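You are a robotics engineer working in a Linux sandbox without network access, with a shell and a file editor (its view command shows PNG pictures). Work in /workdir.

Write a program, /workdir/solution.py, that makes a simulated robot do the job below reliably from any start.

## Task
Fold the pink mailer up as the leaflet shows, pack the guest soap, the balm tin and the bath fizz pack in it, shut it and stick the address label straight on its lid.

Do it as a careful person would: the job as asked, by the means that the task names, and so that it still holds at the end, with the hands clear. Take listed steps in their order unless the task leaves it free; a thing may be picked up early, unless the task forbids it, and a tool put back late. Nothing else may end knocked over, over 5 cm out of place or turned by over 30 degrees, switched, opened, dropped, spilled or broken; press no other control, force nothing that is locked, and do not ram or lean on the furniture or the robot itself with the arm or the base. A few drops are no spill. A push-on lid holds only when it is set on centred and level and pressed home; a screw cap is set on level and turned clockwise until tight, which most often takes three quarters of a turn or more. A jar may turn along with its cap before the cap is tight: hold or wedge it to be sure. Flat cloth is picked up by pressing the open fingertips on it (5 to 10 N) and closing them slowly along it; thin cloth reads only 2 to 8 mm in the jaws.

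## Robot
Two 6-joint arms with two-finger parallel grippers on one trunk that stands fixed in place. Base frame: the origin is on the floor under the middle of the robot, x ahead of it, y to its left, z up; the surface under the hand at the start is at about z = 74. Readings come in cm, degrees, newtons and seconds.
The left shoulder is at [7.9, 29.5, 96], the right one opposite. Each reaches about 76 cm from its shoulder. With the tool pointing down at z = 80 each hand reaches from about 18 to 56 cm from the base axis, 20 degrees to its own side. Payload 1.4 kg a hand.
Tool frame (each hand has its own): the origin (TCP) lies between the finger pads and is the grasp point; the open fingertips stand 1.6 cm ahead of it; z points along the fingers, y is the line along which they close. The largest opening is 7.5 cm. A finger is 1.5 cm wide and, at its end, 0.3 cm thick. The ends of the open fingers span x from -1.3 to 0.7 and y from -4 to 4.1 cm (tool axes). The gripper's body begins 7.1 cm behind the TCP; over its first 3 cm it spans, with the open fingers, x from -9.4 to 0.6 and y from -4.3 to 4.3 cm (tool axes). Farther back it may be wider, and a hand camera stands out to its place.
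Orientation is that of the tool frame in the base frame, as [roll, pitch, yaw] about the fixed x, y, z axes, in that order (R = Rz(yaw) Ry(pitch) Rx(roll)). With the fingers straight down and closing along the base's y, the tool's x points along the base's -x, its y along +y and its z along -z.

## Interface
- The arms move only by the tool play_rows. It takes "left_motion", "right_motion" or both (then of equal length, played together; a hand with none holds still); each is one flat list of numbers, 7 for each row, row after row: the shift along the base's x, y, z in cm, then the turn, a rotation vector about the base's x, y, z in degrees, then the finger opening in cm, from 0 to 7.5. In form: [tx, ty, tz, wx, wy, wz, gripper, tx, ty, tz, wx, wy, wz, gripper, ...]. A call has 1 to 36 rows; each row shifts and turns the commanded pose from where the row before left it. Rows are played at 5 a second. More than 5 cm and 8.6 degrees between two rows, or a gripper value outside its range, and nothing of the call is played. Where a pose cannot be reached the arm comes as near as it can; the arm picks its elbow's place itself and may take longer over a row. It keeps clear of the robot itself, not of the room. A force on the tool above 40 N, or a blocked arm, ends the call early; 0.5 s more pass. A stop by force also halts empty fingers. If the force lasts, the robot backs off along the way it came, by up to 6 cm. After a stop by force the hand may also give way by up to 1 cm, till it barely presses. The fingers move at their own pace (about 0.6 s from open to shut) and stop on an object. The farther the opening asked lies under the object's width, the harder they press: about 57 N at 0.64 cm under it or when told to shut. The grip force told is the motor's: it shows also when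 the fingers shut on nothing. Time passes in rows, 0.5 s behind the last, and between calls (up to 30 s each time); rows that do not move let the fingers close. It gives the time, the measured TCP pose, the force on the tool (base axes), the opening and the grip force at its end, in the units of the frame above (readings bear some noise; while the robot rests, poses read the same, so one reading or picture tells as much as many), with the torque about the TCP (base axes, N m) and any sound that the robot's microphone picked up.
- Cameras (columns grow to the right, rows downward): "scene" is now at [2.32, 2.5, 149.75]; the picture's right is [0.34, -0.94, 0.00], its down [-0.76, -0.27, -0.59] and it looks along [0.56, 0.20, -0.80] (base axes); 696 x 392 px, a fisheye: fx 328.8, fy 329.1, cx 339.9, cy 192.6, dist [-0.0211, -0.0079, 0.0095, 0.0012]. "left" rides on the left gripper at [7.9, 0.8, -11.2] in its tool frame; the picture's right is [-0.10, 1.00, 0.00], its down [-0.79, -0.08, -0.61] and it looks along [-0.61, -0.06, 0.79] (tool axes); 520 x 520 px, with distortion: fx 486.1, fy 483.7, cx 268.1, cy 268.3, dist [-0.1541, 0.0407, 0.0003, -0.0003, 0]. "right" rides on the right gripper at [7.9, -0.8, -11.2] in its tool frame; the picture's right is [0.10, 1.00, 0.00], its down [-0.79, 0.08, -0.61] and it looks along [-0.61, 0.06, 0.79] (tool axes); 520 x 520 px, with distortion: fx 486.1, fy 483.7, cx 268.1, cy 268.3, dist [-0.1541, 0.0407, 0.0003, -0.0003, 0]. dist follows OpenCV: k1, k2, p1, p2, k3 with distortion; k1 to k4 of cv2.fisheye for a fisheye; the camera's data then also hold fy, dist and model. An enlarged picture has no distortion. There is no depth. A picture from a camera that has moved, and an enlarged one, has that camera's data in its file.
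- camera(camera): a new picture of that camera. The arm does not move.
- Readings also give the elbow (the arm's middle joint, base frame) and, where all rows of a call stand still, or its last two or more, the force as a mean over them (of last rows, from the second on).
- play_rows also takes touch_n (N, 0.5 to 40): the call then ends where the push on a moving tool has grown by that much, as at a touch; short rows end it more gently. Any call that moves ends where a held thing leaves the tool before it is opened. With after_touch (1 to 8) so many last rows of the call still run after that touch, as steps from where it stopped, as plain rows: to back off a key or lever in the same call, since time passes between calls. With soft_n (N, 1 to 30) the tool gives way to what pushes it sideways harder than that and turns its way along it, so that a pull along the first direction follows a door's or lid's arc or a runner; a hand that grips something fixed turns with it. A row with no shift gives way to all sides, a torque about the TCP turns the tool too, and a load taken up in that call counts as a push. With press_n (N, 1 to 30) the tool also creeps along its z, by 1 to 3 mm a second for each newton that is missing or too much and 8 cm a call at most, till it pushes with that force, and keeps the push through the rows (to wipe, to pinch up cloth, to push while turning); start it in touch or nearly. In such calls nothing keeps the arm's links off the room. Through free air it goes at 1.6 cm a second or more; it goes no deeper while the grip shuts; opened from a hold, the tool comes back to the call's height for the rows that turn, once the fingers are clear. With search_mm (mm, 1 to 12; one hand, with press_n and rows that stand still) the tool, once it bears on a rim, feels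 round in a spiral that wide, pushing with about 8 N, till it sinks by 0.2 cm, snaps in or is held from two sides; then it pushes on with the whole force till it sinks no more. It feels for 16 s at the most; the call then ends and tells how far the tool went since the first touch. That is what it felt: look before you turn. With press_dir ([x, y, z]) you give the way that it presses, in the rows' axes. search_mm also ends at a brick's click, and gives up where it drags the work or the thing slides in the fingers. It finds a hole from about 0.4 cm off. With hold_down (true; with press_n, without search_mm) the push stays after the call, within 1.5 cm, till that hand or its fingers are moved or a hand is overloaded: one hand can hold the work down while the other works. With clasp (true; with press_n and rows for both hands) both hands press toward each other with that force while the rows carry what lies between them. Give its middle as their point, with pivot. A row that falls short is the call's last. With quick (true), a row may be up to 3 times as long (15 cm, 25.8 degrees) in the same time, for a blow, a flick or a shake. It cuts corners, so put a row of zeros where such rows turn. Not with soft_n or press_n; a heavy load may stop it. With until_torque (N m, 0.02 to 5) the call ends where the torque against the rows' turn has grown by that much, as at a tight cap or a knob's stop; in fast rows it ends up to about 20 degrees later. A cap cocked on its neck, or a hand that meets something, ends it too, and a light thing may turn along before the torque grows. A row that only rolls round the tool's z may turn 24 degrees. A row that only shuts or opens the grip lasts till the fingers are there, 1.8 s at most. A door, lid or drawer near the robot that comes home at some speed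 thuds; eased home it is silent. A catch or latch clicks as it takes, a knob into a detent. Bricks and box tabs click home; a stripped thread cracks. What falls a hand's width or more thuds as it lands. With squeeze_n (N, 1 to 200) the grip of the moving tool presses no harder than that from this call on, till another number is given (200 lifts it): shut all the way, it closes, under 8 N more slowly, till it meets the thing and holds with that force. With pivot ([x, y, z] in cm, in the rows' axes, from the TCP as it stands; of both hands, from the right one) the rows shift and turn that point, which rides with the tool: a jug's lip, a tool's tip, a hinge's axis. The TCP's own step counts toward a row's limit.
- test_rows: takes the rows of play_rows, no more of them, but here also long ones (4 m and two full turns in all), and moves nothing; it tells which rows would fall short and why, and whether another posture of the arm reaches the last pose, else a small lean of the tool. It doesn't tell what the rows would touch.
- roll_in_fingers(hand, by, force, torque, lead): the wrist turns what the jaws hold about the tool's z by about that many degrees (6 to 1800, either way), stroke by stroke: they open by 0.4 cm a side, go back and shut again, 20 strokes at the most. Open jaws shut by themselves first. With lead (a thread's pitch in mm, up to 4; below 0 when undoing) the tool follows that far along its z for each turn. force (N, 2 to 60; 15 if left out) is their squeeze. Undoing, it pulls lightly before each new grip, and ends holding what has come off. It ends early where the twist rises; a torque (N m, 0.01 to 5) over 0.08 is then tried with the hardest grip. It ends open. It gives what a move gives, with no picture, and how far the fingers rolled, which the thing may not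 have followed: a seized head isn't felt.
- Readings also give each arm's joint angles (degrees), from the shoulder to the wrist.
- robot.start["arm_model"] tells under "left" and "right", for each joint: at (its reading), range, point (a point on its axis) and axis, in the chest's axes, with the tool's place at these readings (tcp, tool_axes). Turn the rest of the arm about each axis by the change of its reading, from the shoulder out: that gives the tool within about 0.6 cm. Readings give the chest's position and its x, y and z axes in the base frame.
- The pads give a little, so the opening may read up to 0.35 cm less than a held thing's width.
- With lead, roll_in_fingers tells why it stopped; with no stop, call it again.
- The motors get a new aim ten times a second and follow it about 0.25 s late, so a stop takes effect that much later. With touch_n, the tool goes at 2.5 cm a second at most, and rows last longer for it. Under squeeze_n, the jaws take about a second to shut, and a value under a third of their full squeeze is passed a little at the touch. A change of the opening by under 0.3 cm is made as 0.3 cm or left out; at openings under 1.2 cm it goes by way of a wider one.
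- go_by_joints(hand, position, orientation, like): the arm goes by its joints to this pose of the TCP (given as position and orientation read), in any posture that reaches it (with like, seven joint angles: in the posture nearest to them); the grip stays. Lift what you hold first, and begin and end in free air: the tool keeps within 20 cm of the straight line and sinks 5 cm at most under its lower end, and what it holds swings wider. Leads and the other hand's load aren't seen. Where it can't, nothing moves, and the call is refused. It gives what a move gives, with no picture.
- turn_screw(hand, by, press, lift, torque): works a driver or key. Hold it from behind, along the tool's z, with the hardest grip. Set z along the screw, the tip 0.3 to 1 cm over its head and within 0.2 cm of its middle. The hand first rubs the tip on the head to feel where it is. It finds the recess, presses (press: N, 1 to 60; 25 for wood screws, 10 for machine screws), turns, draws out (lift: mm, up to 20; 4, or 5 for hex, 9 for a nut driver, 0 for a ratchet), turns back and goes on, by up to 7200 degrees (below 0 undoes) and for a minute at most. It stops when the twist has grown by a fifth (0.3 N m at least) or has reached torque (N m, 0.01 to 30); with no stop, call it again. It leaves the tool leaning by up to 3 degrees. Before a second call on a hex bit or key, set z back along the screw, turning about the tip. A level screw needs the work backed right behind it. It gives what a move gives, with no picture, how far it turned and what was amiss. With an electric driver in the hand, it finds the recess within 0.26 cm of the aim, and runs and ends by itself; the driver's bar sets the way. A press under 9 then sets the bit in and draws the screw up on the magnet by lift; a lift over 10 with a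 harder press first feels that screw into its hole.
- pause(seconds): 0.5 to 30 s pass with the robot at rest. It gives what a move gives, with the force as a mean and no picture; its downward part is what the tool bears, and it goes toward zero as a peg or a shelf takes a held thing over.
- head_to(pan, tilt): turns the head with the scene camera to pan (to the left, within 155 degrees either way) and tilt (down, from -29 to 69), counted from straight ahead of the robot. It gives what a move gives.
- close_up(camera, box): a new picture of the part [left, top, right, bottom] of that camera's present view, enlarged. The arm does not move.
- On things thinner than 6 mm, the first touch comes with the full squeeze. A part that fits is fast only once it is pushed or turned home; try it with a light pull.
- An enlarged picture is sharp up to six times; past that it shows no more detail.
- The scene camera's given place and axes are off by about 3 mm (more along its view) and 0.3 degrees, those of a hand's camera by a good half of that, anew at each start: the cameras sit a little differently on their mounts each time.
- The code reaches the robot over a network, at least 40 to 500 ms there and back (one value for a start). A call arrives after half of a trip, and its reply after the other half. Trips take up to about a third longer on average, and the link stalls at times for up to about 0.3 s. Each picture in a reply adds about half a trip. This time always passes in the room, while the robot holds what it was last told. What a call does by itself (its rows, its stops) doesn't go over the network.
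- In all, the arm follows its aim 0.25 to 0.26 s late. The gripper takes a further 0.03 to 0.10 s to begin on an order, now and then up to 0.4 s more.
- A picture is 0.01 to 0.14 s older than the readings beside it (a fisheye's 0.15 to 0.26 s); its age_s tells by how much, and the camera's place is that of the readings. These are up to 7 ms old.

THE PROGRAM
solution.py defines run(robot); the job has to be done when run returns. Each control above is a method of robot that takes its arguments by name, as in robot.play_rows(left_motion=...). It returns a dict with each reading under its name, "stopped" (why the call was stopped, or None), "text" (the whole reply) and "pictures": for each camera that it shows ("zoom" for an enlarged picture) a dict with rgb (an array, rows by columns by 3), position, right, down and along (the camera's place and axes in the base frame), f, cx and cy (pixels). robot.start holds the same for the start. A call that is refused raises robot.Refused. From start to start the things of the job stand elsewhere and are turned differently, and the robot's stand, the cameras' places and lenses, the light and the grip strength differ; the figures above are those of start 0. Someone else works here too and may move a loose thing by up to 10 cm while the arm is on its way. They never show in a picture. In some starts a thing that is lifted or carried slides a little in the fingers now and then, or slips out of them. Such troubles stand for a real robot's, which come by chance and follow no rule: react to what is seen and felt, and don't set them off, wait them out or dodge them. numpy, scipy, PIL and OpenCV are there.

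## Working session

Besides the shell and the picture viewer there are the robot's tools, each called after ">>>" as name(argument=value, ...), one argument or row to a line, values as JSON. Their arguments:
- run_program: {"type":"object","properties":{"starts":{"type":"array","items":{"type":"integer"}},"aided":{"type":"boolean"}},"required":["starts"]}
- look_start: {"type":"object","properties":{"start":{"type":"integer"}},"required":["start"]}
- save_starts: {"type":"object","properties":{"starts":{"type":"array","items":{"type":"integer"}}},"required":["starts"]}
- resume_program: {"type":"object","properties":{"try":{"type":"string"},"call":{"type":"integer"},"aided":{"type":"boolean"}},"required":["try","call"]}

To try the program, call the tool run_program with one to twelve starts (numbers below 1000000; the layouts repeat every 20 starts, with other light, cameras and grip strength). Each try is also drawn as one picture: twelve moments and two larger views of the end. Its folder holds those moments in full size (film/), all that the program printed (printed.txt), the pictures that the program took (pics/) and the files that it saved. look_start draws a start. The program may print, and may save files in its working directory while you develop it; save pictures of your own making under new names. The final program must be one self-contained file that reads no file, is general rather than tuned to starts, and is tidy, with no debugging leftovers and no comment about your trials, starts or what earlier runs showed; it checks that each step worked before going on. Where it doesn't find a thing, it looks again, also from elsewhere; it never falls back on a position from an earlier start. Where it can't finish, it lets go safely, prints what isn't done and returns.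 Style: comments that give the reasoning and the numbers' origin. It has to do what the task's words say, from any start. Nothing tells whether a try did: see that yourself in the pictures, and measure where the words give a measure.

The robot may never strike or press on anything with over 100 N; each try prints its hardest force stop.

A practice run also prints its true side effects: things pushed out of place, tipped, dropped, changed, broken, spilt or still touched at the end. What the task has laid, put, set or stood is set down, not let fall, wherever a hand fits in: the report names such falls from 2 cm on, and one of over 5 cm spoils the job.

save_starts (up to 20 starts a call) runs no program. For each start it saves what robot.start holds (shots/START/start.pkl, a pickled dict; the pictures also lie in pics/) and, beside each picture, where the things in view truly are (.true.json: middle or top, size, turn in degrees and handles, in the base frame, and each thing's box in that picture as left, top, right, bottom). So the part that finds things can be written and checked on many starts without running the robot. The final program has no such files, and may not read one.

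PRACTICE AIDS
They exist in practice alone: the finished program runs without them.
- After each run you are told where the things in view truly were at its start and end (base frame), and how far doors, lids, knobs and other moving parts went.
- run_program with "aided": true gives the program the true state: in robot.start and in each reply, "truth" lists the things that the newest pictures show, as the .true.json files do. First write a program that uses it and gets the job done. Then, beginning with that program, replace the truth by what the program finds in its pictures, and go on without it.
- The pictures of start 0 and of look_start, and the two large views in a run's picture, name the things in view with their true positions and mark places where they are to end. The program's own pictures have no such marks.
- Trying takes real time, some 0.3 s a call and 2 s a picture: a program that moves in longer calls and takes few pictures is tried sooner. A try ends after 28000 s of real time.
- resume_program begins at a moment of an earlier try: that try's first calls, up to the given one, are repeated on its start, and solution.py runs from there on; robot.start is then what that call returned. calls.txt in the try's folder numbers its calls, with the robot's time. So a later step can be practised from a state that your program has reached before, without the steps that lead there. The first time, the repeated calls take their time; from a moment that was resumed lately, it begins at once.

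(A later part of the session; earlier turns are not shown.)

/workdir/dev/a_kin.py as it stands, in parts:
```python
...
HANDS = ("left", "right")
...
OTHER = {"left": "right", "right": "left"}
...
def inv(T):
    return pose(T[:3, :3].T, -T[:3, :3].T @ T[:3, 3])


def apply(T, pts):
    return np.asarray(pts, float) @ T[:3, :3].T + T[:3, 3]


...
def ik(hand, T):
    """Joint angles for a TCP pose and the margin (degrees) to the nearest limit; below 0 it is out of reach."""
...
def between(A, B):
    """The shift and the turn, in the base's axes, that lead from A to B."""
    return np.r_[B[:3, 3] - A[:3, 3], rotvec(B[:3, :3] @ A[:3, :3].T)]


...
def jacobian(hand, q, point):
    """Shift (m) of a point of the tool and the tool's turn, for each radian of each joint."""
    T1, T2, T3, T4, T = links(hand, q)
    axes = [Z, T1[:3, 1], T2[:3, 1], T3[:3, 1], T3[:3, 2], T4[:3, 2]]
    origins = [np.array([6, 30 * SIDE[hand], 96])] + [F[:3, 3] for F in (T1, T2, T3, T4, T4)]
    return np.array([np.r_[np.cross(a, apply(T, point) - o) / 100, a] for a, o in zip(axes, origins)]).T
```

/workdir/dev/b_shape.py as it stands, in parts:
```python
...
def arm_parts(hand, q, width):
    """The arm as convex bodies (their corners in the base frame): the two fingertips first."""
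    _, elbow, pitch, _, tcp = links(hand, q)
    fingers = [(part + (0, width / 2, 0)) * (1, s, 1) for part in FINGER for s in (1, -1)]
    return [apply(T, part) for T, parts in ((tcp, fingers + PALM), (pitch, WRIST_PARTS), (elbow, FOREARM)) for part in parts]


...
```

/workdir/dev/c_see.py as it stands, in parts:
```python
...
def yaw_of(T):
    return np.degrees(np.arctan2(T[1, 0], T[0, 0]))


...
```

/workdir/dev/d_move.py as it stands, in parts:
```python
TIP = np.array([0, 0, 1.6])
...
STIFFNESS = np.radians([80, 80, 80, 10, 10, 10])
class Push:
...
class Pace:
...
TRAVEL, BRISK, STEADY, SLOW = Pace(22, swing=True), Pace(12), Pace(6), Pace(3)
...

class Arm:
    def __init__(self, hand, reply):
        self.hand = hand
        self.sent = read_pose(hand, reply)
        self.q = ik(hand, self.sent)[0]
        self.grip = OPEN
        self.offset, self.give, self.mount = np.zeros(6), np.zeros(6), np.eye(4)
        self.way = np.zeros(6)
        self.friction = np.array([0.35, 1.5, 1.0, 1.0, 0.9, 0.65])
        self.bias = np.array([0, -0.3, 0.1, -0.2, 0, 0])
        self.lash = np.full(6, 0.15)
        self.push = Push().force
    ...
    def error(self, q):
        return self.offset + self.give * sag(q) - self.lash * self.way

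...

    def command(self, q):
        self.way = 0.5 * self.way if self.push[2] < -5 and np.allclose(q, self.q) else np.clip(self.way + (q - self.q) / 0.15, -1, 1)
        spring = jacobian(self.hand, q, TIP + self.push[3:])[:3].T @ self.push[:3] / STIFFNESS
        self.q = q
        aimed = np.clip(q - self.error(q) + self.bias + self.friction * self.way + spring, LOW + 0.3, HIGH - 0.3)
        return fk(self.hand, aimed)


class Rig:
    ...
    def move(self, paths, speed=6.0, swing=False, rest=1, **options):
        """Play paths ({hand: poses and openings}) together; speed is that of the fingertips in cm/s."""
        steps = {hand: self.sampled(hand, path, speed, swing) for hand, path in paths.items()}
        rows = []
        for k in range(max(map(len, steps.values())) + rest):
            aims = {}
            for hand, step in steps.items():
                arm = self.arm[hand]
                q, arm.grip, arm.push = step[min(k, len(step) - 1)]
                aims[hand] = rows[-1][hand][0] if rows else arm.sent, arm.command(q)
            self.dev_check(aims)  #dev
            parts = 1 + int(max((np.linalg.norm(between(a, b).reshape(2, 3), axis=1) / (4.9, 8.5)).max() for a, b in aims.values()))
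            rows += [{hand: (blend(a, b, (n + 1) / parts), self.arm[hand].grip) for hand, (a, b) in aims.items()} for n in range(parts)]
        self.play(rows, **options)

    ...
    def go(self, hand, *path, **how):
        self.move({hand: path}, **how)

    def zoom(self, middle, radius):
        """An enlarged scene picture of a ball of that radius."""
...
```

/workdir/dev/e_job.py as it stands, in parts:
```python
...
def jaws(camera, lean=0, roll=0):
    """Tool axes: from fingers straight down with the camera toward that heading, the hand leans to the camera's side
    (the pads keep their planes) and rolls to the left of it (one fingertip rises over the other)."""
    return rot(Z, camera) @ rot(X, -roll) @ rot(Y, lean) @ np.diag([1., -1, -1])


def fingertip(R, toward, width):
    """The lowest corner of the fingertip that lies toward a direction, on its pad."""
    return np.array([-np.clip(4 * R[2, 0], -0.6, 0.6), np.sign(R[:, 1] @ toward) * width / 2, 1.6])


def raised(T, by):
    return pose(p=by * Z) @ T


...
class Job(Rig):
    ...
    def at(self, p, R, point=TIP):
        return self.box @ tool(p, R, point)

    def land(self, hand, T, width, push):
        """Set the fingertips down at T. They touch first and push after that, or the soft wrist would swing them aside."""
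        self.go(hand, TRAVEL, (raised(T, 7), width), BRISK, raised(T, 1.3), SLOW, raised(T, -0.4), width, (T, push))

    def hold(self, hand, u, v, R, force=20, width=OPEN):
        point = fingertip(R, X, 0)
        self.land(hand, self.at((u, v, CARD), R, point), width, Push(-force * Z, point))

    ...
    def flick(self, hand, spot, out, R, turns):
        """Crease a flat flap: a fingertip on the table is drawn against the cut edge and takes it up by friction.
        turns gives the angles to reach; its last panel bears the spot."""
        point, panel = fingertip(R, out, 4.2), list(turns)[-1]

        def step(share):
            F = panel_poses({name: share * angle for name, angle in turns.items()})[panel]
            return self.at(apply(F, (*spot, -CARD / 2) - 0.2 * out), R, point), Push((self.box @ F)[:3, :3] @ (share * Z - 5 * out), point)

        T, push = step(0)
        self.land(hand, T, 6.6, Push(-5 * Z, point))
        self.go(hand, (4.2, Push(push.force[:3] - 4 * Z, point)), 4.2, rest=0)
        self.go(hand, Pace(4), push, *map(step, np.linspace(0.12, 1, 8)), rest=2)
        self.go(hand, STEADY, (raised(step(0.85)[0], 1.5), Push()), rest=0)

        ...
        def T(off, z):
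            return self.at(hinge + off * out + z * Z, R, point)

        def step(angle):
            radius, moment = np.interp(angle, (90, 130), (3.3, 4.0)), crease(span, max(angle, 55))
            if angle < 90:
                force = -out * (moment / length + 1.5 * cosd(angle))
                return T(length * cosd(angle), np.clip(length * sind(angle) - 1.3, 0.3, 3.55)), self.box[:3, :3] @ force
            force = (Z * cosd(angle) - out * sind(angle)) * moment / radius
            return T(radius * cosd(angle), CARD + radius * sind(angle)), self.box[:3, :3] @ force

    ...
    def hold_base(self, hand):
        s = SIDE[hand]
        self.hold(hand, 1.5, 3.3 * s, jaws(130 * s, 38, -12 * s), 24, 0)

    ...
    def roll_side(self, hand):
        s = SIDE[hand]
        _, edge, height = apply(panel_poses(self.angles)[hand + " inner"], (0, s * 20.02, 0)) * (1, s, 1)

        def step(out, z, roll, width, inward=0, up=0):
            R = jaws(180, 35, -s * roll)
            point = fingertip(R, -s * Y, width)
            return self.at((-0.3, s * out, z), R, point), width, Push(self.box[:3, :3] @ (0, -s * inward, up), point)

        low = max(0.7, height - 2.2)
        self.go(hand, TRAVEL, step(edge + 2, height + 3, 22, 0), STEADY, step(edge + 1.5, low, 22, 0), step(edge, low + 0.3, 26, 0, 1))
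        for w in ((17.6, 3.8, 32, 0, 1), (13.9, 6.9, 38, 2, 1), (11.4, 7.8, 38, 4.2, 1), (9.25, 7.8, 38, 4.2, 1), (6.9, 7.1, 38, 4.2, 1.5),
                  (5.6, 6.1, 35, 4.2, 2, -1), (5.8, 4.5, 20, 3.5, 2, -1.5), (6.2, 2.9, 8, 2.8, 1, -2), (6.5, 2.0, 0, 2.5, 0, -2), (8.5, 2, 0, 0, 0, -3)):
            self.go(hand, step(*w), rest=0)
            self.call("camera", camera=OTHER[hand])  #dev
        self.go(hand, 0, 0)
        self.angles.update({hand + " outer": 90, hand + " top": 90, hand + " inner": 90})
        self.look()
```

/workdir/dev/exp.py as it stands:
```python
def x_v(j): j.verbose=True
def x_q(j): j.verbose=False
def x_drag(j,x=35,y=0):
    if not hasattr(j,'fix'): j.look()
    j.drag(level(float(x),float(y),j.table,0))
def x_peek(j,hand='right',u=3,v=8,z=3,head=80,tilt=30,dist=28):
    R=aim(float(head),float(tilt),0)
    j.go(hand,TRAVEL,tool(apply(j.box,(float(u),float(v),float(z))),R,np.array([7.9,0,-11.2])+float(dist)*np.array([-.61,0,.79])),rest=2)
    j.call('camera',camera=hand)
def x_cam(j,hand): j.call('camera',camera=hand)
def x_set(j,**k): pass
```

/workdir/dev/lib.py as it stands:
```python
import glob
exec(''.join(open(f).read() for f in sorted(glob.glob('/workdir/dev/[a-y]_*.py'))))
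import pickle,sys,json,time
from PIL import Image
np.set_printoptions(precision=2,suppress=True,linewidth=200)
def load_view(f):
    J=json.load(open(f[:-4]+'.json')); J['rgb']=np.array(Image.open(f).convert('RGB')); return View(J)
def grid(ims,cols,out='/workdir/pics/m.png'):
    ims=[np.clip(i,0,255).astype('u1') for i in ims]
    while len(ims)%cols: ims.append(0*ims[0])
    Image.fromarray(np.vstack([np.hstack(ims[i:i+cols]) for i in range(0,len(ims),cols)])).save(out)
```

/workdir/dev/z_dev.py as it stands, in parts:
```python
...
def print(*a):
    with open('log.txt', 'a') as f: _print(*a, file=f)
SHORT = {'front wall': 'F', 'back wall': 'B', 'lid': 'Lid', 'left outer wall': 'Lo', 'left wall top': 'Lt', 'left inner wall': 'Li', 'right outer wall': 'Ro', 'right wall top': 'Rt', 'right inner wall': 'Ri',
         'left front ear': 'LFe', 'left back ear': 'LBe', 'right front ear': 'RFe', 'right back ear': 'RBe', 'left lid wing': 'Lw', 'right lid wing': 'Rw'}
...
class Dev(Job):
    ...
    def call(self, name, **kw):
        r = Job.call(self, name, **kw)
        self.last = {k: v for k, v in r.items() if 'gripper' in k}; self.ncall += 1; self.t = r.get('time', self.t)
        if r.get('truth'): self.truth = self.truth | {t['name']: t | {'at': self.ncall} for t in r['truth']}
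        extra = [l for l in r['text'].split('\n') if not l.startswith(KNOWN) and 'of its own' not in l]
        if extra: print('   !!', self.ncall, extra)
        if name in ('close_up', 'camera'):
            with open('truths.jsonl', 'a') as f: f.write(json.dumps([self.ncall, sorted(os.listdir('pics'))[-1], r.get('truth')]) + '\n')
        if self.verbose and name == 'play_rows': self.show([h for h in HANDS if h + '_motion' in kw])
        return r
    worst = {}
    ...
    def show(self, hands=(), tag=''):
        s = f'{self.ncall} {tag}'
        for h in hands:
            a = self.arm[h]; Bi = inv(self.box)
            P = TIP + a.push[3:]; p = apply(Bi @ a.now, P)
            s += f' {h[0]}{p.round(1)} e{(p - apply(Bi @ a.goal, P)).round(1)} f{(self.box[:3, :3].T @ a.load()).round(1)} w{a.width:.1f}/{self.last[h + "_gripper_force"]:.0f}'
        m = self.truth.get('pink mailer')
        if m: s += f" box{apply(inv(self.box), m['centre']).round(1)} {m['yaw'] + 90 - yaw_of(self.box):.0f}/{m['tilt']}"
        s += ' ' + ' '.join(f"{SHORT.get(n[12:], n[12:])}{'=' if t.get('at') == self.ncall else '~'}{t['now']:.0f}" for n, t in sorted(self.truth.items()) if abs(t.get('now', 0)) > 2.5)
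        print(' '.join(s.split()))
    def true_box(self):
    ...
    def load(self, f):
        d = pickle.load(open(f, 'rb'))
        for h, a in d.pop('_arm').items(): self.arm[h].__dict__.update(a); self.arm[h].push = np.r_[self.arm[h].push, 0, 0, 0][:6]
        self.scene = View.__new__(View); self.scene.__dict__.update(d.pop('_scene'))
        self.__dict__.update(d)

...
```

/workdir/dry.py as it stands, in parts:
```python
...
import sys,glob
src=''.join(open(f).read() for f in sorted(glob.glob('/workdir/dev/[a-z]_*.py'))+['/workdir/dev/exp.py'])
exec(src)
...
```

```bash
cd /workdir && python3 - <<'E'
s=open('dev/z_dev.py').read()
s=s.replace("""        if self.verbose and name == 'play_rows': self.show([h for h in HANDS if h + '_motion' in kw])
""","""        if name == 'play_rows':
            with open('arms.pkl', 'ab') as f: pickle.dump((self.ncall, {h: dict(a.__dict__) for h, a in self.arm.items()}, getattr(self, 'box', None)), f)
            moved = [h for h in HANDS if h + '_motion' in kw]
            if self.verbose == 'own': self.call('camera', camera=moved[0])
            if self.verbose == 'other': self.call('camera', camera=OTHER[moved[0]])
            if self.verbose == 'zoom': self.zoom(apply(self.arm[moved[0]].now, TIP), 12)
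            if self.verbose: self.show(moved)
""")
s=s.replace("""f{(self.box[:3, :3].T @ a.load()).round(1)} w""","""r{(self.box[:3, :3].T @ between(a.goal, a.now)[3:]).round().astype(int)} f{(self.box[:3, :3].T @ a.load()).round(1)} w""")
s=s.replace("""        m = self.truth.get('pink mailer')
        if m: s += f" box{apply(inv(self.box), m['centre']).round(1)} {m['yaw'] + 90 - yaw_of(self.box):.0f}/{m['tilt']}"
        s += ' ' + ' '.join(f"{SHORT.get(n[12:], n[12:])}{'=' if t.get('at') == self.ncall else '~'}{t['now']:.0f}" for n, t in sorted(self.truth.items()) if abs(t.get('now', 0)) > 2.5)
""","""        m = self.truth.get('pink mailer'); b = ''
        if m: b += f" box{apply(inv(self.box), m['centre']).round(1)} {m['yaw'] + 90 - yaw_of(self.box):.0f}/{m['tilt']}"
        b += ' ' + ' '.join(f"{SHORT.get(n[12:], n[12:])}{'=' if t.get('at') == self.ncall else '~'}{t['now']:.0f}" for n, t in sorted(self.truth.items()) if abs(t.get('now', 0)) > 2.5)
        if tag or b != getattr(self, 'shown', ''): s += b
        self.shown = b
""")
open('dev/z_dev.py','w').write(s)
s=open('dev/exp.py').read()
s=s.replace("def x_v(j): j.verbose=True","def x_v(j,how=True): j.verbose=how")
s+="""
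def x_ff(j):
    j.hold_base("left")
    j.go("right", TRAVEL, j.at((-11, -15, 9), jaws(-90, 25, -8)))
    j.verbose='own'
    j.flick("right", (-11.05, -3), -X, jaws(-90, 24, -14), {"front": 70})
"""
open('dev/exp.py','w').write(s)
E
./B "x_ff" 056_start11/ck_x_v.pkl
```

```text
(40.2, -1, 3) x_ff t=254 
resume at call 94
```

>>> resume_program(
  try="056_start11",
  call=94,
  aided=true,
)

```text
start 11: the program ran to its end; ended at 249 s after 5 calls; force stops 0; side effects: gift box is still touched; picture: runs/057_start11/film.png
truly, at the start (base frame, cm): pink mailer middle [33.3, 1.5, 74.1], turned -95.0 degrees; guest soap middle [45.3, 34.4, 75.9], turned -127.0 degrees; pink mailer inside top [33.7, 1.5, 74.3], turned -95.0 degrees; balm tin middle [51.6, 29.7, 75.8], turned -127.0 degrees; bath fizz pack middle [57.8, 25.0, 76.0], turned -127.0 degrees; address label middle [50.7, -42.9, 81.5], turned -78.0 degrees; pink mailer right outer wall middle [32.3, -9.9, 74.1], turned to -0.0 degrees (shut 90.0, open 0.0); pink mailer right wall top middle [32.1, -12.9, 74.1], turned to 0.0 degrees (shut 90.0, open 0.0); pink mailer right inner wall middle [31.8, -15.8, 74.1], turned to 0.0 degrees (shut 90.0, open 0.0); pink mailer right front ear middle [24.2, -8.7, 74.1], turned to -0.0 degrees (shut 90.0, open 0.0); pink mailer right back ear middle [40.5, -10.1, 74.1], turned to 0.0 degrees (shut 90.0, open 0.0); pink mailer front wall middle [25.1, 2.3, 74.1], turned to -0.0 degrees (shut 90.0, open 0.0); pink mailer back wall middle [41.6, 0.8, 74.1], turned to -0.0 degrees (shut 90.0, open 0.0); pink mailer right lid wing middle [49.0, -9.5, 74.1], turned to 0.0 degrees (shut 90.0, open 0.0); pink mailer lid middle [49.7,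 0.1, 74.1], turned to -0.0 degrees (shut 90.0, open 0.0); pink mailer left outer wall middle [34.3, 13.0, 74.1], turned to -0.0 degrees (shut 90.0, open 0.0)
truly, at the end (base frame, cm): pink mailer middle [40.4, -0.9, 74.1], turned -89.0 degrees; guest soap middle [45.3, 34.4, 75.9], turned -127.0 degrees; pink mailer inside top [40.8, -0.9, 74.3], turned -89.0 degrees; bath fizz pack middle [57.8, 25.0, 76.0], turned -127.0 degrees; pink mailer front wall middle [32.2, -0.9, 74.2], turned to 1.2 degrees (shut 90.0, open 0.0); pink mailer left back ear middle [46.7, 7.8, 77.6], turned to 86.5 degrees (shut 90.0, open 0.0); pink mailer back wall middle [48.3, -0.8, 75.7], turned to 34.5 degrees (shut 90.0, open 0.0); pink mailer right front ear middle [32.4, -11.9, 74.2], turned to 0.7 degrees (shut 90.0, open 0.0); pink mailer left outer wall middle [40.3, 10.6, 74.2], turned to 0.1 degrees (shut 90.0, open 0.0); pink mailer left wall top middle [40.3, 13.6, 74.2], turned to 0.0 degrees (shut 90.0, open 0.0); pink mailer left front ear middle [32.2, 10.0, 74.3], turned to 1.2 degrees (shut 90.0, open 0.0); pink mailer right outer wall middle [40.5, -12.4, 74.2], turned to 0.4 degrees (shut 90.0, open 0.0); pink mailer right back ear middle [46.8, -9.2, 77.6], turned to 91.4 degrees (shut 90.0, open 0.0); pink mailer left inner wall middle [40.3, 16.6, 74.2], turned to -0.1 degrees (shut 90.0, open 0.0); pink mailer lid middle [55.0, -0.7, 80.2], turned to -0.4 degrees (shut 90.0, open 0.0); pink mailer right wall top middle [40.6, -15.3, 74.2], turned to 0.3 degrees (shut 90.0, open 0.0)
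truly, parts that move: pink mailer right outer wall turns from 90 (shut) to 0 (open) degrees: -0 at the start, -0 to 0.9 on the way, 0.4 at the end; pink mailer right wall top turns from 90 (shut) to 0 (open) degrees: 0 at the start, 0 to 0.3 on the way, 0.3 at the end; pink mailer right inner wall turns from 90 (shut) to 0 (open) degrees: 0 at the start, 0 to 0.1 on the way, 0.1 at the end; pink mailer right front ear turns from 90 (shut) to 0 (open) degrees: -0 at the start, -0 to 0.7 on the way, 0.7 at the end; pink mailer right back ear turns from 90 (shut) to 0 (open) degrees: 0 at the start, 0 to 91.4 on the way, 91.4 at the end; pink mailer front wall turns from 90 (shut) to 0 (open) degrees: -0 at the start, -0 to 1.2 on the way, 1.2 at the end; pink mailer back wall turns from 90 (shut) to 0 (open) degrees: -0 at the start, -0 to 36 on the way, 34.5 at the end; pink mailer right lid wing turns from 90 (shut) to 0 (open) degrees: 0 at the start, 0 to 0 on the way, 0 at the end
```

```bash
cd /workdir && ./L 4 4 330
```

```text
runs/057_start11
95 l[ 0.7 3.7 -0.4] e[-0.8 0.4 -0.7] r[ 1 1 -1] f[ 0.6 0.1 -22.8] w0.0/40 box[ 0.4 -0.5 0.1] 0/0 B=34 LBe=86 RBe=91
96 r[-11.3 -15.2 8.7] e[-0.3 -0.2 -0.3] r[0 1 0] f[0.2 0.1 0.5] w2.6/0
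                                                                                                                                                                                          ~~~~~~~~~^^^^^^^^^^^^^^^^^^^^^^
KeyError: 'right_gripper_force'

99 snap fail 136 box[ 0.4 -0.5 0.1] 0/0 B=34 LBe=86 RBe=91
```

View /workdir/pics/m.png

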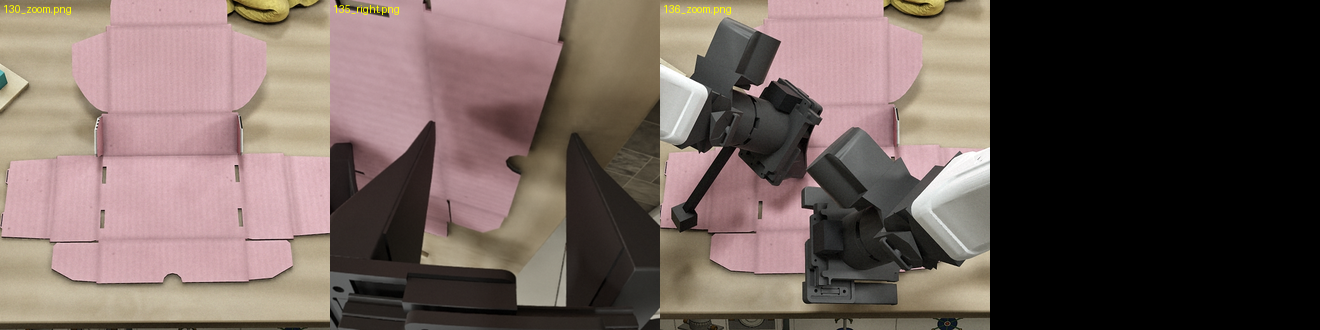

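```bash
cd /workdir && sed -i "s/self.last = {k: v for k, v in r.items() if 'gripper' in k};/self.last = {k: v for k, v in r.items() if 'gripper' in k} or getattr(self, 'last', {});/" dev/z_dev.py && ./B "x_ff" 056_start11/ck_x_v.pkl
```

```text
(40.2, -1, 3) x_ff t=254 
resume at call 94
```

>>> resume_program(
  try="056_start11",
  call=94,
  aided=true,
)

```text
start 11: the program ran to its end; ended at 254 s after 10 calls; force stops 0; side effects: gift box is still touched; picture: runs/058_start11/film.png
truly, at the start (base frame, cm): pink mailer middle [33.3, 1.5, 74.1], turned -95.0 degrees; guest soap middle [45.3, 34.4, 75.9], turned -127.0 degrees; pink mailer inside top [33.7, 1.5, 74.3], turned -95.0 degrees; balm tin middle [51.6, 29.7, 75.8], turned -127.0 degrees; bath fizz pack middle [57.8, 25.0, 76.0], turned -127.0 degrees; address label middle [50.7, -42.9, 81.5], turned -78.0 degrees; pink mailer right outer wall middle [32.3, -9.9, 74.1], turned to -0.0 degrees (shut 90.0, open 0.0); pink mailer right wall top middle [32.1, -12.9, 74.1], turned to 0.0 degrees (shut 90.0, open 0.0); pink mailer right inner wall middle [31.8, -15.8, 74.1], turned to 0.0 degrees (shut 90.0, open 0.0); pink mailer right front ear middle [24.2, -8.7, 74.1], turned to -0.0 degrees (shut 90.0, open 0.0); pink mailer right back ear middle [40.5, -10.1, 74.1], turned to 0.0 degrees (shut 90.0, open 0.0); pink mailer front wall middle [25.1, 2.3, 74.1], turned to -0.0 degrees (shut 90.0, open 0.0); pink mailer back wall middle [41.6, 0.8, 74.1], turned to -0.0 degrees (shut 90.0, open 0.0); pink mailer right lid wing middle [49.0, -9.5, 74.1], turned to 0.0 degrees (shut 90.0, open 0.0); pink mailer lid middle [49.7, 0.1, 74.1], turned to -0.0 degrees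 (shut 90.0, open 0.0); pink mailer left outer wall middle [34.3, 13.0, 74.1], turned to -0.0 degrees (shut 90.0, open 0.0)
truly, at the end (base frame, cm): pink mailer middle [40.4, -0.9, 74.1], turned -89.0 degrees; guest soap middle [45.3, 34.4, 75.9], turned -127.0 degrees; pink mailer inside top [40.8, -0.8, 74.3], turned -89.0 degrees; bath fizz pack middle [57.8, 25.0, 76.0], turned -127.0 degrees; address label middle [50.7, -42.9, 81.5], turned -78.0 degrees; pink mailer left back ear middle [46.7, 7.8, 77.6], turned to 86.5 degrees (shut 90.0, open 0.0); pink mailer back wall middle [48.3, -0.8, 75.7], turned to 34.5 degrees (shut 90.0, open 0.0); pink mailer left outer wall middle [40.3, 10.6, 74.2], turned to 0.1 degrees (shut 90.0, open 0.0); pink mailer front wall middle [32.2, -0.9, 74.2], turned to 0.6 degrees (shut 90.0, open 0.0); pink mailer left wall top middle [40.3, 13.6, 74.2], turned to 0.0 degrees (shut 90.0, open 0.0); pink mailer right front ear middle [32.4, -11.9, 74.2], turned to 0.7 degrees (shut 90.0, open 0.0); pink mailer left front ear middle [32.2, 10.0, 74.2], turned to 1.2 degrees (shut 90.0, open 0.0); pink mailer right outer wall middle [40.5, -12.4, 74.2], turned to 0.4 degrees (shut 90.0, open 0.0); pink mailer right back ear middle [46.8, -9.2, 77.6], turned to 91.4 degrees (shut 90.0, open 0.0); pink mailer left inner wall middle [40.3, 16.6, 74.2], turned to -0.1 degrees (shut 90.0, open 0.0); pink mailer lid middle [55.0, -0.7, 80.2], turned to -0.4 degrees (shut 90.0, open 0.0)
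truly, parts that move: pink mailer right outer wall turns from 90 (shut) to 0 (open) degrees: -0 at the start, -0 to 0.4 on the way, 0.4 at the end; pink mailer right wall top turns from 90 (shut) to 0 (open) degrees: 0 at the start, 0 to 0.3 on the way, 0.3 at the end; pink mailer right inner wall turns from 90 (shut) to 0 (open) degrees: 0 at the start, 0 to 0.1 on the way, 0.1 at the end; pink mailer right front ear turns from 90 (shut) to 0 (open) degrees: -0 at the start, -0 to 0.7 on the way, 0.7 at the end; pink mailer right back ear turns from 90 (shut) to 0 (open) degrees: 0 at the start, 0 to 91.4 on the way, 91.4 at the end; pink mailer front wall turns from 90 (shut) to 0 (open) degrees: -0 at the start, -0 to 1.2 on the way, 0.6 at the end; pink mailer back wall turns from 90 (shut) to 0 (open) degrees: -0 at the start, -0 to 34.5 on the way, 34.5 at the end; pink mailer right lid wing turns from 90 (shut) to 0 (open) degrees: 0 at the start, 0 to 0 on the way, 0 at the end
```

```bash
cd /workdir && ./L 4 4 330
```

```text
runs/058_start11
95 l[ 0.7 3.7 -0.4] e[-0.8 0.4 -0.7] r[ 1 1 -1] f[ 0.5 0.1 -22.7] w0.0/40 box[ 0.4 -0.5 0.1] -1/0 B=34 LBe=86 RBe=91
96 r[-11.2 -15.1 8.7] e[-0.2 -0.1 -0.3] r[0 1 0] f[-0. 0. 0.4] w2.6/0 box[ 0.4 -0.5 0.1] 0/0 B=34 LBe=86 RBe=91
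98 r[-11.6 -3.6 0.4] e[-0.7 -0.6 0.4] r[-1 1 0] f[ 3.3 3.3 -14.4] w6.5/0
100 r[-10.7 -4. 0.5] e[ 0.2 -1. 0.5] r[-2 -1 -1] f[ 7.2 4. -13.3] w4.2/1
102 r[-7. -3.6 4.5] e[ 0.6 -0.6 -0.4] r[-2 -1 -1] f[ 0.7 -0.1 -1.1] w4.2/0
104 r[-6. -2.5 7.1] e[ 0.4 -0.1 0.3] r[-1 -1 -1] f[ 0.9 1.3 -3.7] w4.2/0
== x_ff done: call 104 t 253.8
```

View /workdir/pics/m.png

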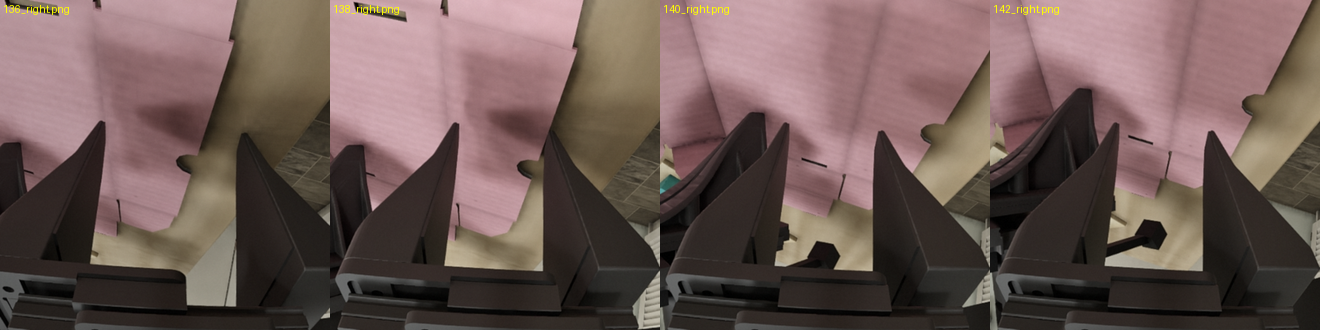

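```bash
cd /workdir && cat >> dev/lib.py <<'E'
def arms(run):
    out={}
    with open(glob.glob(f'/workdir/runs/{run}*')[0]+'/arms.pkl','rb') as f:
        while True:
            try: n,d,box=pickle.load(f)
            except EOFError: return out
            A={}
            for h in d: A[h]=Arm.__new__(Arm); A[h].__dict__.update(d[h])
            out[n]=A,box
E
cat > /tmp/a.py <<'E'
exec(open('/workdir/dev/lib.py').read())
for n,(A,box) in arms('058').items():
    a=A['right']
    print(n,'q',a.q_read.round(1),'lag',(ik('right',a.sent)[0]-a.q_read).round(1),'way',a.way.round(1),'read',apply(a.read,TIP).round(1))
print(a.offset,a.give,a.friction,a.bias, a.error(a.q_read))
a=arms('058')[99][0]['right']
for k,p in enumerate(arm_parts('right',a.q_read+a.error(a.q_read),4.2)): print(k,p.min(0).round(1),p.max(0).round(1))
E
python3 /tmp/a.py
```

```text
95 q [-40.5   5.   99.4  75.2  -0.5   0.6] lag [-0.1  1.  -1.1  1.2 -0.9 -0.7] way [-1.  1. -1.  1. -1. -1.] read [ 25.2 -46.5  96.4]
96 q [ 27.   -3.4 141.9  22.8  18.9 -61.2] lag [ 0.4  0.7  0.7 -1.2  0.8 -1.4] way [ 1.  1.  1. -1.  1. -1.] read [ 29.4 -15.5  82.7]
97 q [ 48.8  24.1 132.5  -2.6   6.1 -42.4] lag [ 0.1  1.1  0.8  0.1 -1.1  0.7] way [ 1.  -1.   0.2  1.  -1.   1. ] read [30.8 -3.3 75.3]
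99 q [ 48.4  24.1 132.5  -3.3   3.8 -42.5] lag [-0.4  0.3 -0.5 -4.5 -2.7 -0.8] way [ 1.  -1.   0.2  1.  -1.   1. ] read [31.7 -3.7 75.5]
101 q [ 44.   21.6 123.8   7.5   6.  -47.1] lag [-0.6  1.5 -1.3  1.3  1.  -1.3] way [-1.  1. -1.  1.  1. -1.] read [35.5 -3.3 79.4]
103 q [ 45.7  17.6 124.3  10.3   6.  -45.3] lag [ 0.1 -1.3  1.1  1.3  0.5  0.6] way [ 1. -1.  1.  1. -1.  1.] read [34.2 -2.8 81.3]
[ 0.1   0.    0.35  0.76  0.33 -1.16] [-0.   -0.02 -0.    0.07  0.    0.  ] [0.27 1.47 1.03 1.35 0.91 0.88] [-0.   -0.07 -0.29  0.12  0.03 -0.16] [-0.05  0.04  0.18  0.65  0.48 -1.31]
0 [27.7 -5.5 74.4] [29.3 -2.3 78. ]
1 [32.5 -5.5 75.5] [33.7 -2.3 79.2]
2 [25.  -6.9 76.6] [28.8 -0.5 82.5]
3 [31.3 -6.9 77.8] [34.2 -0.4 84.1]
4 [23.8 -8.3 79.4] [27.9  2.8 87.2]
5 [30.1 -8.2 81. ] [34.2  2.8 88.9]
6 [23.5 -8.7 81.7] [33.6  2.2 89.8]
7 [25.7 -2.6 86.9] [29.6  1.3 91.4]
8 [ 23.1 -10.5  85.3] [31.4 -1.2 96.7]
9 [ 26.5 -19.2  82. ] [ 31.4 -15.3  87. ]
10 [ 27.3 -17.6  84.6] [29.5 -7.5 88.7]
11 [25.4 -7.7 91.8] [35.2  2.3 99.8]
12 [ 19.5 -14.2  96.3] [ 29.6  -4.1 103.4]
13 [ 22.7 -10.8  93.2] [ 32.1  -1.  102.5]
14 [ 16.1 -18.1  98.6] [ 27.6  -6.1 120. ]
15 [  8.  -27.  111.2] [ 25.1  -9.2 127.3]
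```

```bash
cd /workdir && python3 - <<'E'
s=open('dev/d_move.py').read()
s=s.replace("""    def command(self, q):
        self.way = 0.5 * self.way if self.push[2] < -5 and np.allclose(q, self.q) else np.clip(self.way + (q - self.q) / 0.15, -1, 1)
        spring = jacobian(self.hand, q, TIP + self.push[3:])[:3].T @ self.push[:3] / STIFFNESS
        self.q = q
""","""    def command(self, q, push):
        J = jacobian(self.hand, q, TIP + push[3:])[:3]
        if push[2] < -6 and np.allclose(q, self.q):
            self.way = 0.5 * self.way
        elif push[2] > min(0, self.push[2]) - 1 or J[2] @ (q - self.q) < 0:
            self.way = np.clip(self.way + (q - self.q) / 0.15, -1, 1)
        spring = J.T @ push[:3] / STIFFNESS
        self.q, self.push = q, push
""")
s=s.replace("""                q, arm.grip, arm.push = step[min(k, len(step) - 1)]
                aims[hand] = rows[-1][hand][0] if rows else arm.sent, arm.command(q)""","""                q, arm.grip, push = step[min(k, len(step) - 1)]
                aims[hand] = rows[-1][hand][0] if rows else arm.sent, arm.command(q, push)""")
open('dev/d_move.py','w').write(s)
s=open('dev/e_job.py').read()
s=s.replace("""            self.call("camera", camera=OTHER[hand])  #dev
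""","")
open('dev/e_job.py','w').write(s)
E
./B "x_v fold_front fold_front_ear:right" 056_start11/ck_x_v.pkl
```

```text
(40.2, -1, 3) x_v t=234 
   fold_front t=264 hands=2.2[6, 5]@105 stuff=1.6[9, 0]@105
   fold_front_ear:right t=276 card=-1.2[0, 14]@112 stuff=1.0[9, 0]@112
resume at call 94
```

>>> resume_program(
  try="056_start11",
  call=94,
  aided=true,
)

```text
start 11: the program ran to its end; ended at 272 s after 17 calls; force stops 0; side effects: gift box is still touched; picture: runs/059_start11/film.png
truly, at the start (base frame, cm): pink mailer middle [33.3, 1.5, 74.1], turned -95.0 degrees; guest soap middle [45.3, 34.4, 75.9], turned -127.0 degrees; pink mailer inside top [33.7, 1.5, 74.3], turned -95.0 degrees; balm tin middle [51.6, 29.7, 75.8], turned -127.0 degrees; bath fizz pack middle [57.8, 25.0, 76.0], turned -127.0 degrees; address label middle [50.7, -42.9, 81.5], turned -78.0 degrees; pink mailer right outer wall middle [32.3, -9.9, 74.1], turned to -0.0 degrees (shut 90.0, open 0.0); pink mailer right wall top middle [32.1, -12.9, 74.1], turned to 0.0 degrees (shut 90.0, open 0.0); pink mailer right inner wall middle [31.8, -15.8, 74.1], turned to 0.0 degrees (shut 90.0, open 0.0); pink mailer right front ear middle [24.2, -8.7, 74.1], turned to -0.0 degrees (shut 90.0, open 0.0); pink mailer right back ear middle [40.5, -10.1, 74.1], turned to 0.0 degrees (shut 90.0, open 0.0); pink mailer front wall middle [25.1, 2.3, 74.1], turned to -0.0 degrees (shut 90.0, open 0.0); pink mailer back wall middle [41.6, 0.8, 74.1], turned to -0.0 degrees (shut 90.0, open 0.0); pink mailer right lid wing middle [49.0, -9.5, 74.1], turned to 0.0 degrees (shut 90.0, open 0.0); pink mailer lid middle [49.7, 0.1, 74.1], turned to -0.0 degrees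 (shut 90.0, open 0.0); pink mailer left outer wall middle [34.3, 13.0, 74.1], turned to -0.0 degrees (shut 90.0, open 0.0)
truly, at the end (base frame, cm): pink mailer middle [40.5, -0.9, 74.1], turned -90.0 degrees; guest soap middle [45.3, 34.4, 75.9], turned -127.0 degrees; pink mailer inside top [40.9, -0.9, 74.3], turned -90.0 degrees; bath fizz pack middle [57.8, 25.0, 76.0], turned -127.0 degrees; address label middle [50.7, -42.9, 81.5], turned -78.0 degrees; pink mailer left back ear middle [46.7, 7.8, 77.6], turned to 86.5 degrees (shut 90.0, open 0.0); pink mailer back wall middle [48.3, -0.8, 75.7], turned to 34.5 degrees (shut 90.0, open 0.0); pink mailer left outer wall middle [40.3, 10.6, 74.2], turned to 0.1 degrees (shut 90.0, open 0.0); pink mailer front wall middle [32.2, -0.9, 74.2], turned to 1.2 degrees (shut 90.0, open 0.0); pink mailer right outer wall middle [40.6, -12.4, 74.2], turned to 0.4 degrees (shut 90.0, open 0.0); pink mailer left wall top middle [40.3, 13.6, 74.2], turned to 0.0 degrees (shut 90.0, open 0.0); pink mailer right wall top middle [40.6, -15.4, 74.2], turned to 0.3 degrees (shut 90.0, open 0.0); pink mailer right back ear middle [46.9, -9.3, 77.6], turned to 91.4 degrees (shut 90.0, open 0.0); pink mailer right front ear middle [32.4, -11.9, 74.2], turned to 0.7 degrees (shut 90.0, open 0.0); pink mailer left front ear middle [32.2, 10.0, 74.3], turned to 1.2 degrees (shut 90.0, open 0.0); pink mailer right inner wall middle [40.6, -18.3, 74.2], turned to 0.1 degrees (shut 90.0, open 0.0)
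truly, parts that move: pink mailer right outer wall turns from 90 (shut) to 0 (open) degrees: -0 at the start, -0 to 0.4 on the way, 0.4 at the end; pink mailer right wall top turns from 90 (shut) to 0 (open) degrees: 0 at the start, 0 to 0.3 on the way, 0.3 at the end; pink mailer right inner wall turns from 90 (shut) to 0 (open) degrees: 0 at the start, 0 to 0.1 on the way, 0.1 at the end; pink mailer right front ear turns from 90 (shut) to 0 (open) degrees: -0 at the start, -0 to 0.7 on the way, 0.7 at the end; pink mailer right back ear turns from 90 (shut) to 0 (open) degrees: 0 at the start, 0 to 91.4 on the way, 91.4 at the end; pink mailer front wall turns from 90 (shut) to 0 (open) degrees: -0 at the start, -0 to 1.2 on the way, 1.2 at the end; pink mailer back wall turns from 90 (shut) to 0 (open) degrees: -0 at the start, -0 to 34.5 on the way, 34.5 at the end; pink mailer right lid wing turns from 90 (shut) to 0 (open) degrees: 0 at the start, 0 to 0 on the way, 0 at the end
```

```bash
cd /workdir && ./L 2 2 400
```

```text
runs/059_start11
== x_v done: call 94 t 234.3
95 l[ 0.7 3.6 -0.4] e[-0.8 0.3 -0.7] r[ 1 1 -1] f[ 0.6 0.3 -22.5] w0.0/40 box[ 0.4 -0.5 0.1] 0/0 B=34 LBe=86 RBe=91
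96 r[-11.2 -15.1 8.7] e[-0.2 -0.1 -0.3] r[0 1 0] f[ 0. -0.2 1.2] w2.6/0
97 r[-11.6 -3.6 0.5] e[-0.7 -0.6 0.5] r[-1 1 0] f[ 3.5 3.4 -15.1] w6.5/0
98 r[-12.3 -3.8 0.3] e[-1.4 -0.8 0.3] r[-1 3 0] f[ 8.9 3.3 -13.7] w4.3/3
99 r[-6.9 -3.5 4.5] e[ 0.6 -0.5 -0.4] r[-1 -1 0] f[ 0.5 -0.2 -0.8] w4.2/0
100 r[-6. -2.5 7.1] e[ 0.4 -0. 0.3] r[ 0 -1 0] f[ 0.7 1.1 -3.2] w4.2/0
101 r[-6.1 -5.9 4.3] e[2. 0.6 0.9] r[ 1 -5 0] f[-0.8 -1.5 2.2] w2.6/0
102 r[-2.6 -5.8 4.8] e[3.1 0.7 1.3] r[ 1 -7 -1] f[-1.1 -1.7 3.1] w2.6/0
103 r[-2.7 -7. 0.5] e[-0.9 -0.5 -0.8] r[-2 2 0] f[-0.6 -1.2 3.1] w2.6/0
104 r[-4.1 -5.9 10. ] e[0.3 0.2 0.4] r[ 0 -1 0] f[ 0.3 0.5 -1.4] w2.6/0
105 snap look 143 box[ 0.4 -0.5 0.1] 0/0 B=34 LBe~86 RBe~91
== fold_front done: call 105 t 261.4
106 r[ -4.1 -11.4 1.9] e[-0.1 0.1 0.1] r[0 0 0] f[ 0.3 -0.4 0.9] w0.0/43 box[ 0.4 -0.4 0.1] -1/0 B=34 LBe~86 RBe~91
107 r[-2.3 -9. 2.1] e[0.1 0.6 0.3] r[0 0 0] f[ 0.2 -0.6 3. ] w0.0/42
108 r[-3.9 -6.6 1.6] e[-1.2 0.1 -0.2] r[0 2 0] f[ 0.2 -0.7 2.5] w0.0/42
109 r[-7. -5.6 1.2] e[-1.8 -0.6 -0.6] r[-2 4 0] f[ 0.5 -0.7 2.3] w0.0/42
110 r[ -2.6 -10. 9. ] e[0.1 0.3 0.2] r[0 0 0] f[ 0.1 -0.4 0.1] w0.0/43 box[ 0.5 -0.4 0.1] -1/0 B=34 LBe~86 RBe~91
111 snap look 150 box[ 0.5 -0.4 0.1] -1/0 B=34 LBe~86 RBe=91
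== fold_front_ear_right done: call 111 t 271.4
```

View /workdir/pics/m.png

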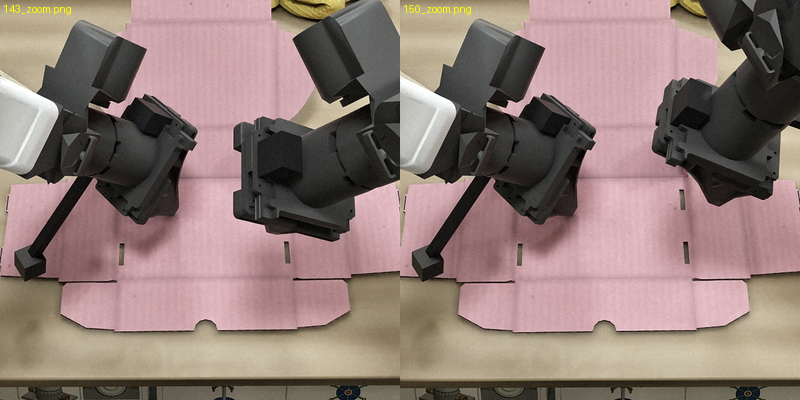

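```bash
cd /workdir && cat > /tmp/a.py <<'E'
exec(open('/workdir/dev/lib.py').read())
for n,(A,box) in arms(sys.argv[1]).items():
    a=A[sys.argv[2]]
    if int(sys.argv[3])<=n<=int(sys.argv[4]):
        print(n,'q',a.q_read.round(1),'goal-now',(a.q-a.q_read-a.error(a.q_read)).round(1),'lag',(ik(a.hand,a.sent)[0]-a.q_read).round(1),'way',a.way.round(1),'push',a.push[:3])
        J=jacobian(a.hand,a.q,TIP+a.push[3:])[:3]
print((J/STIFFNESS).round(2))
E
python3 /tmp/a.py 059 right 97 98
```

```text
97 q [ 48.8  24.3 132.6  -2.8   6.  -42.3] goal-now [-0.2  1.6  0.  -3.5 -0.1 -0.2] lag [ 0.1  4.2  1.6 -2.7 -1.   0.6] way [ 1.  1.  1. -1. -1.  1.] push [ 0.  0. -5.]
98 q [ 48.8  24.3 133.   -2.2   6.8 -41.6] goal-now [-0.2  1.5 -0.3 -4.1 -0.9 -1. ] lag [-0.9  3.3 -0.1 -8.6 -5.7 -1.7] way [ 1.  1.  1. -1. -1.  1.] push [ 5.    0.09 -4.  ]
[[-0.19 -0.1  -0.22 -0.96 -0.79 -0.29]
 [ 0.17 -0.12 -0.25 -1.08  0.69  0.1 ]
 [ 0.   -0.24 -0.16 -0.41  0.   -0.02]]
```

```bash
cd /workdir && python3 - <<'E'
s=open('dev/d_move.py').read()
a=s.index("    def command(self, q, push):"); b=s.index("        aimed = np.clip(")
s=s[:a]+"""    def command(self, q, push):
        spring = jacobian(self.hand, q, TIP + push[3:])[:3].T @ push[:3] / STIFFNESS
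        turn = spring - self.spring if np.allclose(q, self.q) else q - self.q
        self.way = 0.5 * self.way if push[2] < -6 and np.allclose(turn, 0) else np.clip(self.way + turn / 0.15, -1, 1)
        self.q, self.push, self.spring = q, push, spring
"""+s[b:]
s=s.replace("""class Arm:
""","""class Arm:
    spring = np.zeros(6)

""")
open('dev/d_move.py','w').write(s)
s=open('dev/e_job.py').read()
a=s.index("    def land("); b=s.index("    def hold(")
s=s[:a]+'''    def land(self, hand, T, width, push):
        """Set the fingertips down at T. The last 6 mm are made by the push alone, so that it comes out right wherever they touch."""
        rise = jacobian(hand, ik(hand, T)[0], TIP + push.force[3:])[2]
        hover = Push(0.006 / (rise @ np.radians(rise / STIFFNESS)) * Z, TIP + push.force[3:])
        self.go(hand, TRAVEL, (raised(T, 7), width), BRISK, (raised(T, 0.7), hover), SLOW, T, width, Push(), push)

'''+s[b:]
a=s.index("        T, push = step(0)\n"); b=s.index("        self.go(hand, Pace(4), push,")
s=s[:a]+'''        T, push = step(0)
        wide = fingertip(R, out, 6.6)
        self.land(hand, self.at((*spot, 0) + out, R, wide), 6.6, Push(-4.5 * Z, wide))
        self.go(hand, (T, 4.2, Push(push.force[:3] - 4.5 * Z, point)), 4.2, rest=0)
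'''+s[b:]
open('dev/e_job.py','w').write(s)
E
for l in "24, -14" "20, -9" "15, -9" "10, -9"; do sed -i -E "s/-X, jaws\(-90, [0-9]+, -[0-9]+\), \{/-X, jaws(-90, $l), {/" dev/e_job.py; python3 dry.py fold_front 056_start11/ck_x_v.pkl; done
```

```text
(40.2, -1, 3) fold_front t=265 hands=2.2[6, 5]@105 stuff=1.6[9, 0]@105
(40.2, -1, 3) fold_front t=265 hands=1.9[6, 5]@97 cmd hands=1.7[13, 5]@99 stuff=1.6[9, 0]@105
(40.2, -1, 3) fold_front t=265 hands=1.2[6, 5]@97 cmd hands=0.6[11, 5]@99 stuff=1.6[9, 0]@105
(40.2, -1, 3) fold_front t=265 hands=0.5[6, 5]@97 cmd hands=-0.6[11, 5]@99 stuff=1.6[9, 0]@105
```

```bash
cd /workdir && sed -i -E "s/\(-11.05, -3\), -X, jaws\(-90, [0-9]+, -[0-9]+\), \{/(-11.05, -4), -X, jaws(-90, 18, -9), {/" dev/e_job.py; ./B "x_v fold_front fold_front_ear:right" 056_start11/ck_x_v.pkl
```

```text
(40.2, -1, 3) x_v t=234 
   fold_front t=265 hands=2.1[6, 5]@97 cmd hands=1.9[11, 5]@99 stuff=1.6[9, 0]@105
   fold_front_ear:right t=276 card=-1.2[0, 14]@112 stuff=1.0[9, 0]@112
resume at call 94
```

>>> resume_program(
  try="056_start11",
  call=94,
  aided=true,
)

```text
start 11: the program ran to its end; ended at 272 s after 17 calls; force stops 0; side effects: gift box is still touched; picture: runs/060_start11/film.png
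truly, at the start (base frame, cm): pink mailer middle [33.3, 1.5, 74.1], turned -95.0 degrees; guest soap middle [45.3, 34.4, 75.9], turned -127.0 degrees; pink mailer inside top [33.7, 1.5, 74.3], turned -95.0 degrees; balm tin middle [51.6, 29.7, 75.8], turned -127.0 degrees; bath fizz pack middle [57.8, 25.0, 76.0], turned -127.0 degrees; address label middle [50.7, -42.9, 81.5], turned -78.0 degrees; pink mailer right outer wall middle [32.3, -9.9, 74.1], turned to -0.0 degrees (shut 90.0, open 0.0); pink mailer right wall top middle [32.1, -12.9, 74.1], turned to 0.0 degrees (shut 90.0, open 0.0); pink mailer right inner wall middle [31.8, -15.8, 74.1], turned to 0.0 degrees (shut 90.0, open 0.0); pink mailer right front ear middle [24.2, -8.7, 74.1], turned to -0.0 degrees (shut 90.0, open 0.0); pink mailer right back ear middle [40.5, -10.1, 74.1], turned to 0.0 degrees (shut 90.0, open 0.0); pink mailer front wall middle [25.1, 2.3, 74.1], turned to -0.0 degrees (shut 90.0, open 0.0); pink mailer back wall middle [41.6, 0.8, 74.1], turned to -0.0 degrees (shut 90.0, open 0.0); pink mailer right lid wing middle [49.0, -9.5, 74.1], turned to 0.0 degrees (shut 90.0, open 0.0); pink mailer lid middle [49.7, 0.1, 74.1], turned to -0.0 degrees (shut 90.0, open 0.0); pink mailer left outer wall middle [34.3, 13.0, 74.1], turned to -0.0 degrees (shut 90.0, open 0.0)
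truly, at the end (base frame, cm): pink mailer middle [40.4, -0.8, 74.1], turned -89.0 degrees; guest soap middle [45.3, 34.4, 75.9], turned -127.0 degrees; pink mailer inside top [40.8, -0.8, 74.3], turned -89.0 degrees; bath fizz pack middle [57.8, 25.0, 76.0], turned -127.0 degrees; address label middle [50.7, -42.9, 81.5], turned -78.0 degrees; pink mailer left back ear middle [46.6, 8.0, 77.6], turned to 86.5 degrees (shut 90.0, open 0.0); pink mailer back wall middle [48.3, -0.7, 75.7], turned to 34.5 degrees (shut 90.0, open 0.0); pink mailer left outer wall middle [40.3, 10.7, 74.2], turned to 0.1 degrees (shut 90.0, open 0.0); pink mailer front wall middle [32.2, -0.9, 74.2], turned to 0.1 degrees (shut 90.0, open 0.0); pink mailer right outer wall middle [40.6, -12.3, 74.2], turned to 0.3 degrees (shut 90.0, open 0.0); pink mailer left wall top middle [40.2, 13.7, 74.2], turned to 0.0 degrees (shut 90.0, open 0.0); pink mailer right wall top middle [40.6, -15.3, 74.2], turned to 0.3 degrees (shut 90.0, open 0.0); pink mailer right back ear middle [46.9, -9.1, 77.6], turned to 91.4 degrees (shut 90.0, open 0.0); pink mailer right front ear middle [32.4, -11.8, 74.2], turned to 0.7 degrees (shut 90.0, open 0.0); pink mailer left front ear middle [32.1, 10.1, 74.2], turned to 1.2 degrees (shut 90.0, open 0.0); pink mailer right inner wall middle [40.7, -18.2, 74.2], turned to 0.1 degrees (shut 90.0, open 0.0)
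truly, parts that move: pink mailer right outer wall turns from 90 (shut) to 0 (open) degrees: -0 at the start, -0 to 0.4 on the way, 0.3 at the end; pink mailer right wall top turns from 90 (shut) to 0 (open) degrees: 0 at the start, 0 to 0.3 on the way, 0.3 at the end; pink mailer right inner wall turns from 90 (shut) to 0 (open) degrees: 0 at the start, 0 to 0.1 on the way, 0.1 at the end; pink mailer right front ear turns from 90 (shut) to 0 (open) degrees: -0 at the start, -0 to 0.7 on the way, 0.7 at the end; pink mailer right back ear turns from 90 (shut) to 0 (open) degrees: 0 at the start, 0 to 91.4 on the way, 91.4 at the end; pink mailer front wall turns from 90 (shut) to 0 (open) degrees: -0 at the start, -0 to 1.2 on the way, 0.1 at the end; pink mailer back wall turns from 90 (shut) to 0 (open) degrees: -0 at the start, -0 to 34.5 on the way, 34.5 at the end; pink mailer right lid wing turns from 90 (shut) to 0 (open) degrees: 0 at the start, 0 to 0 on the way, 0 at the end
```

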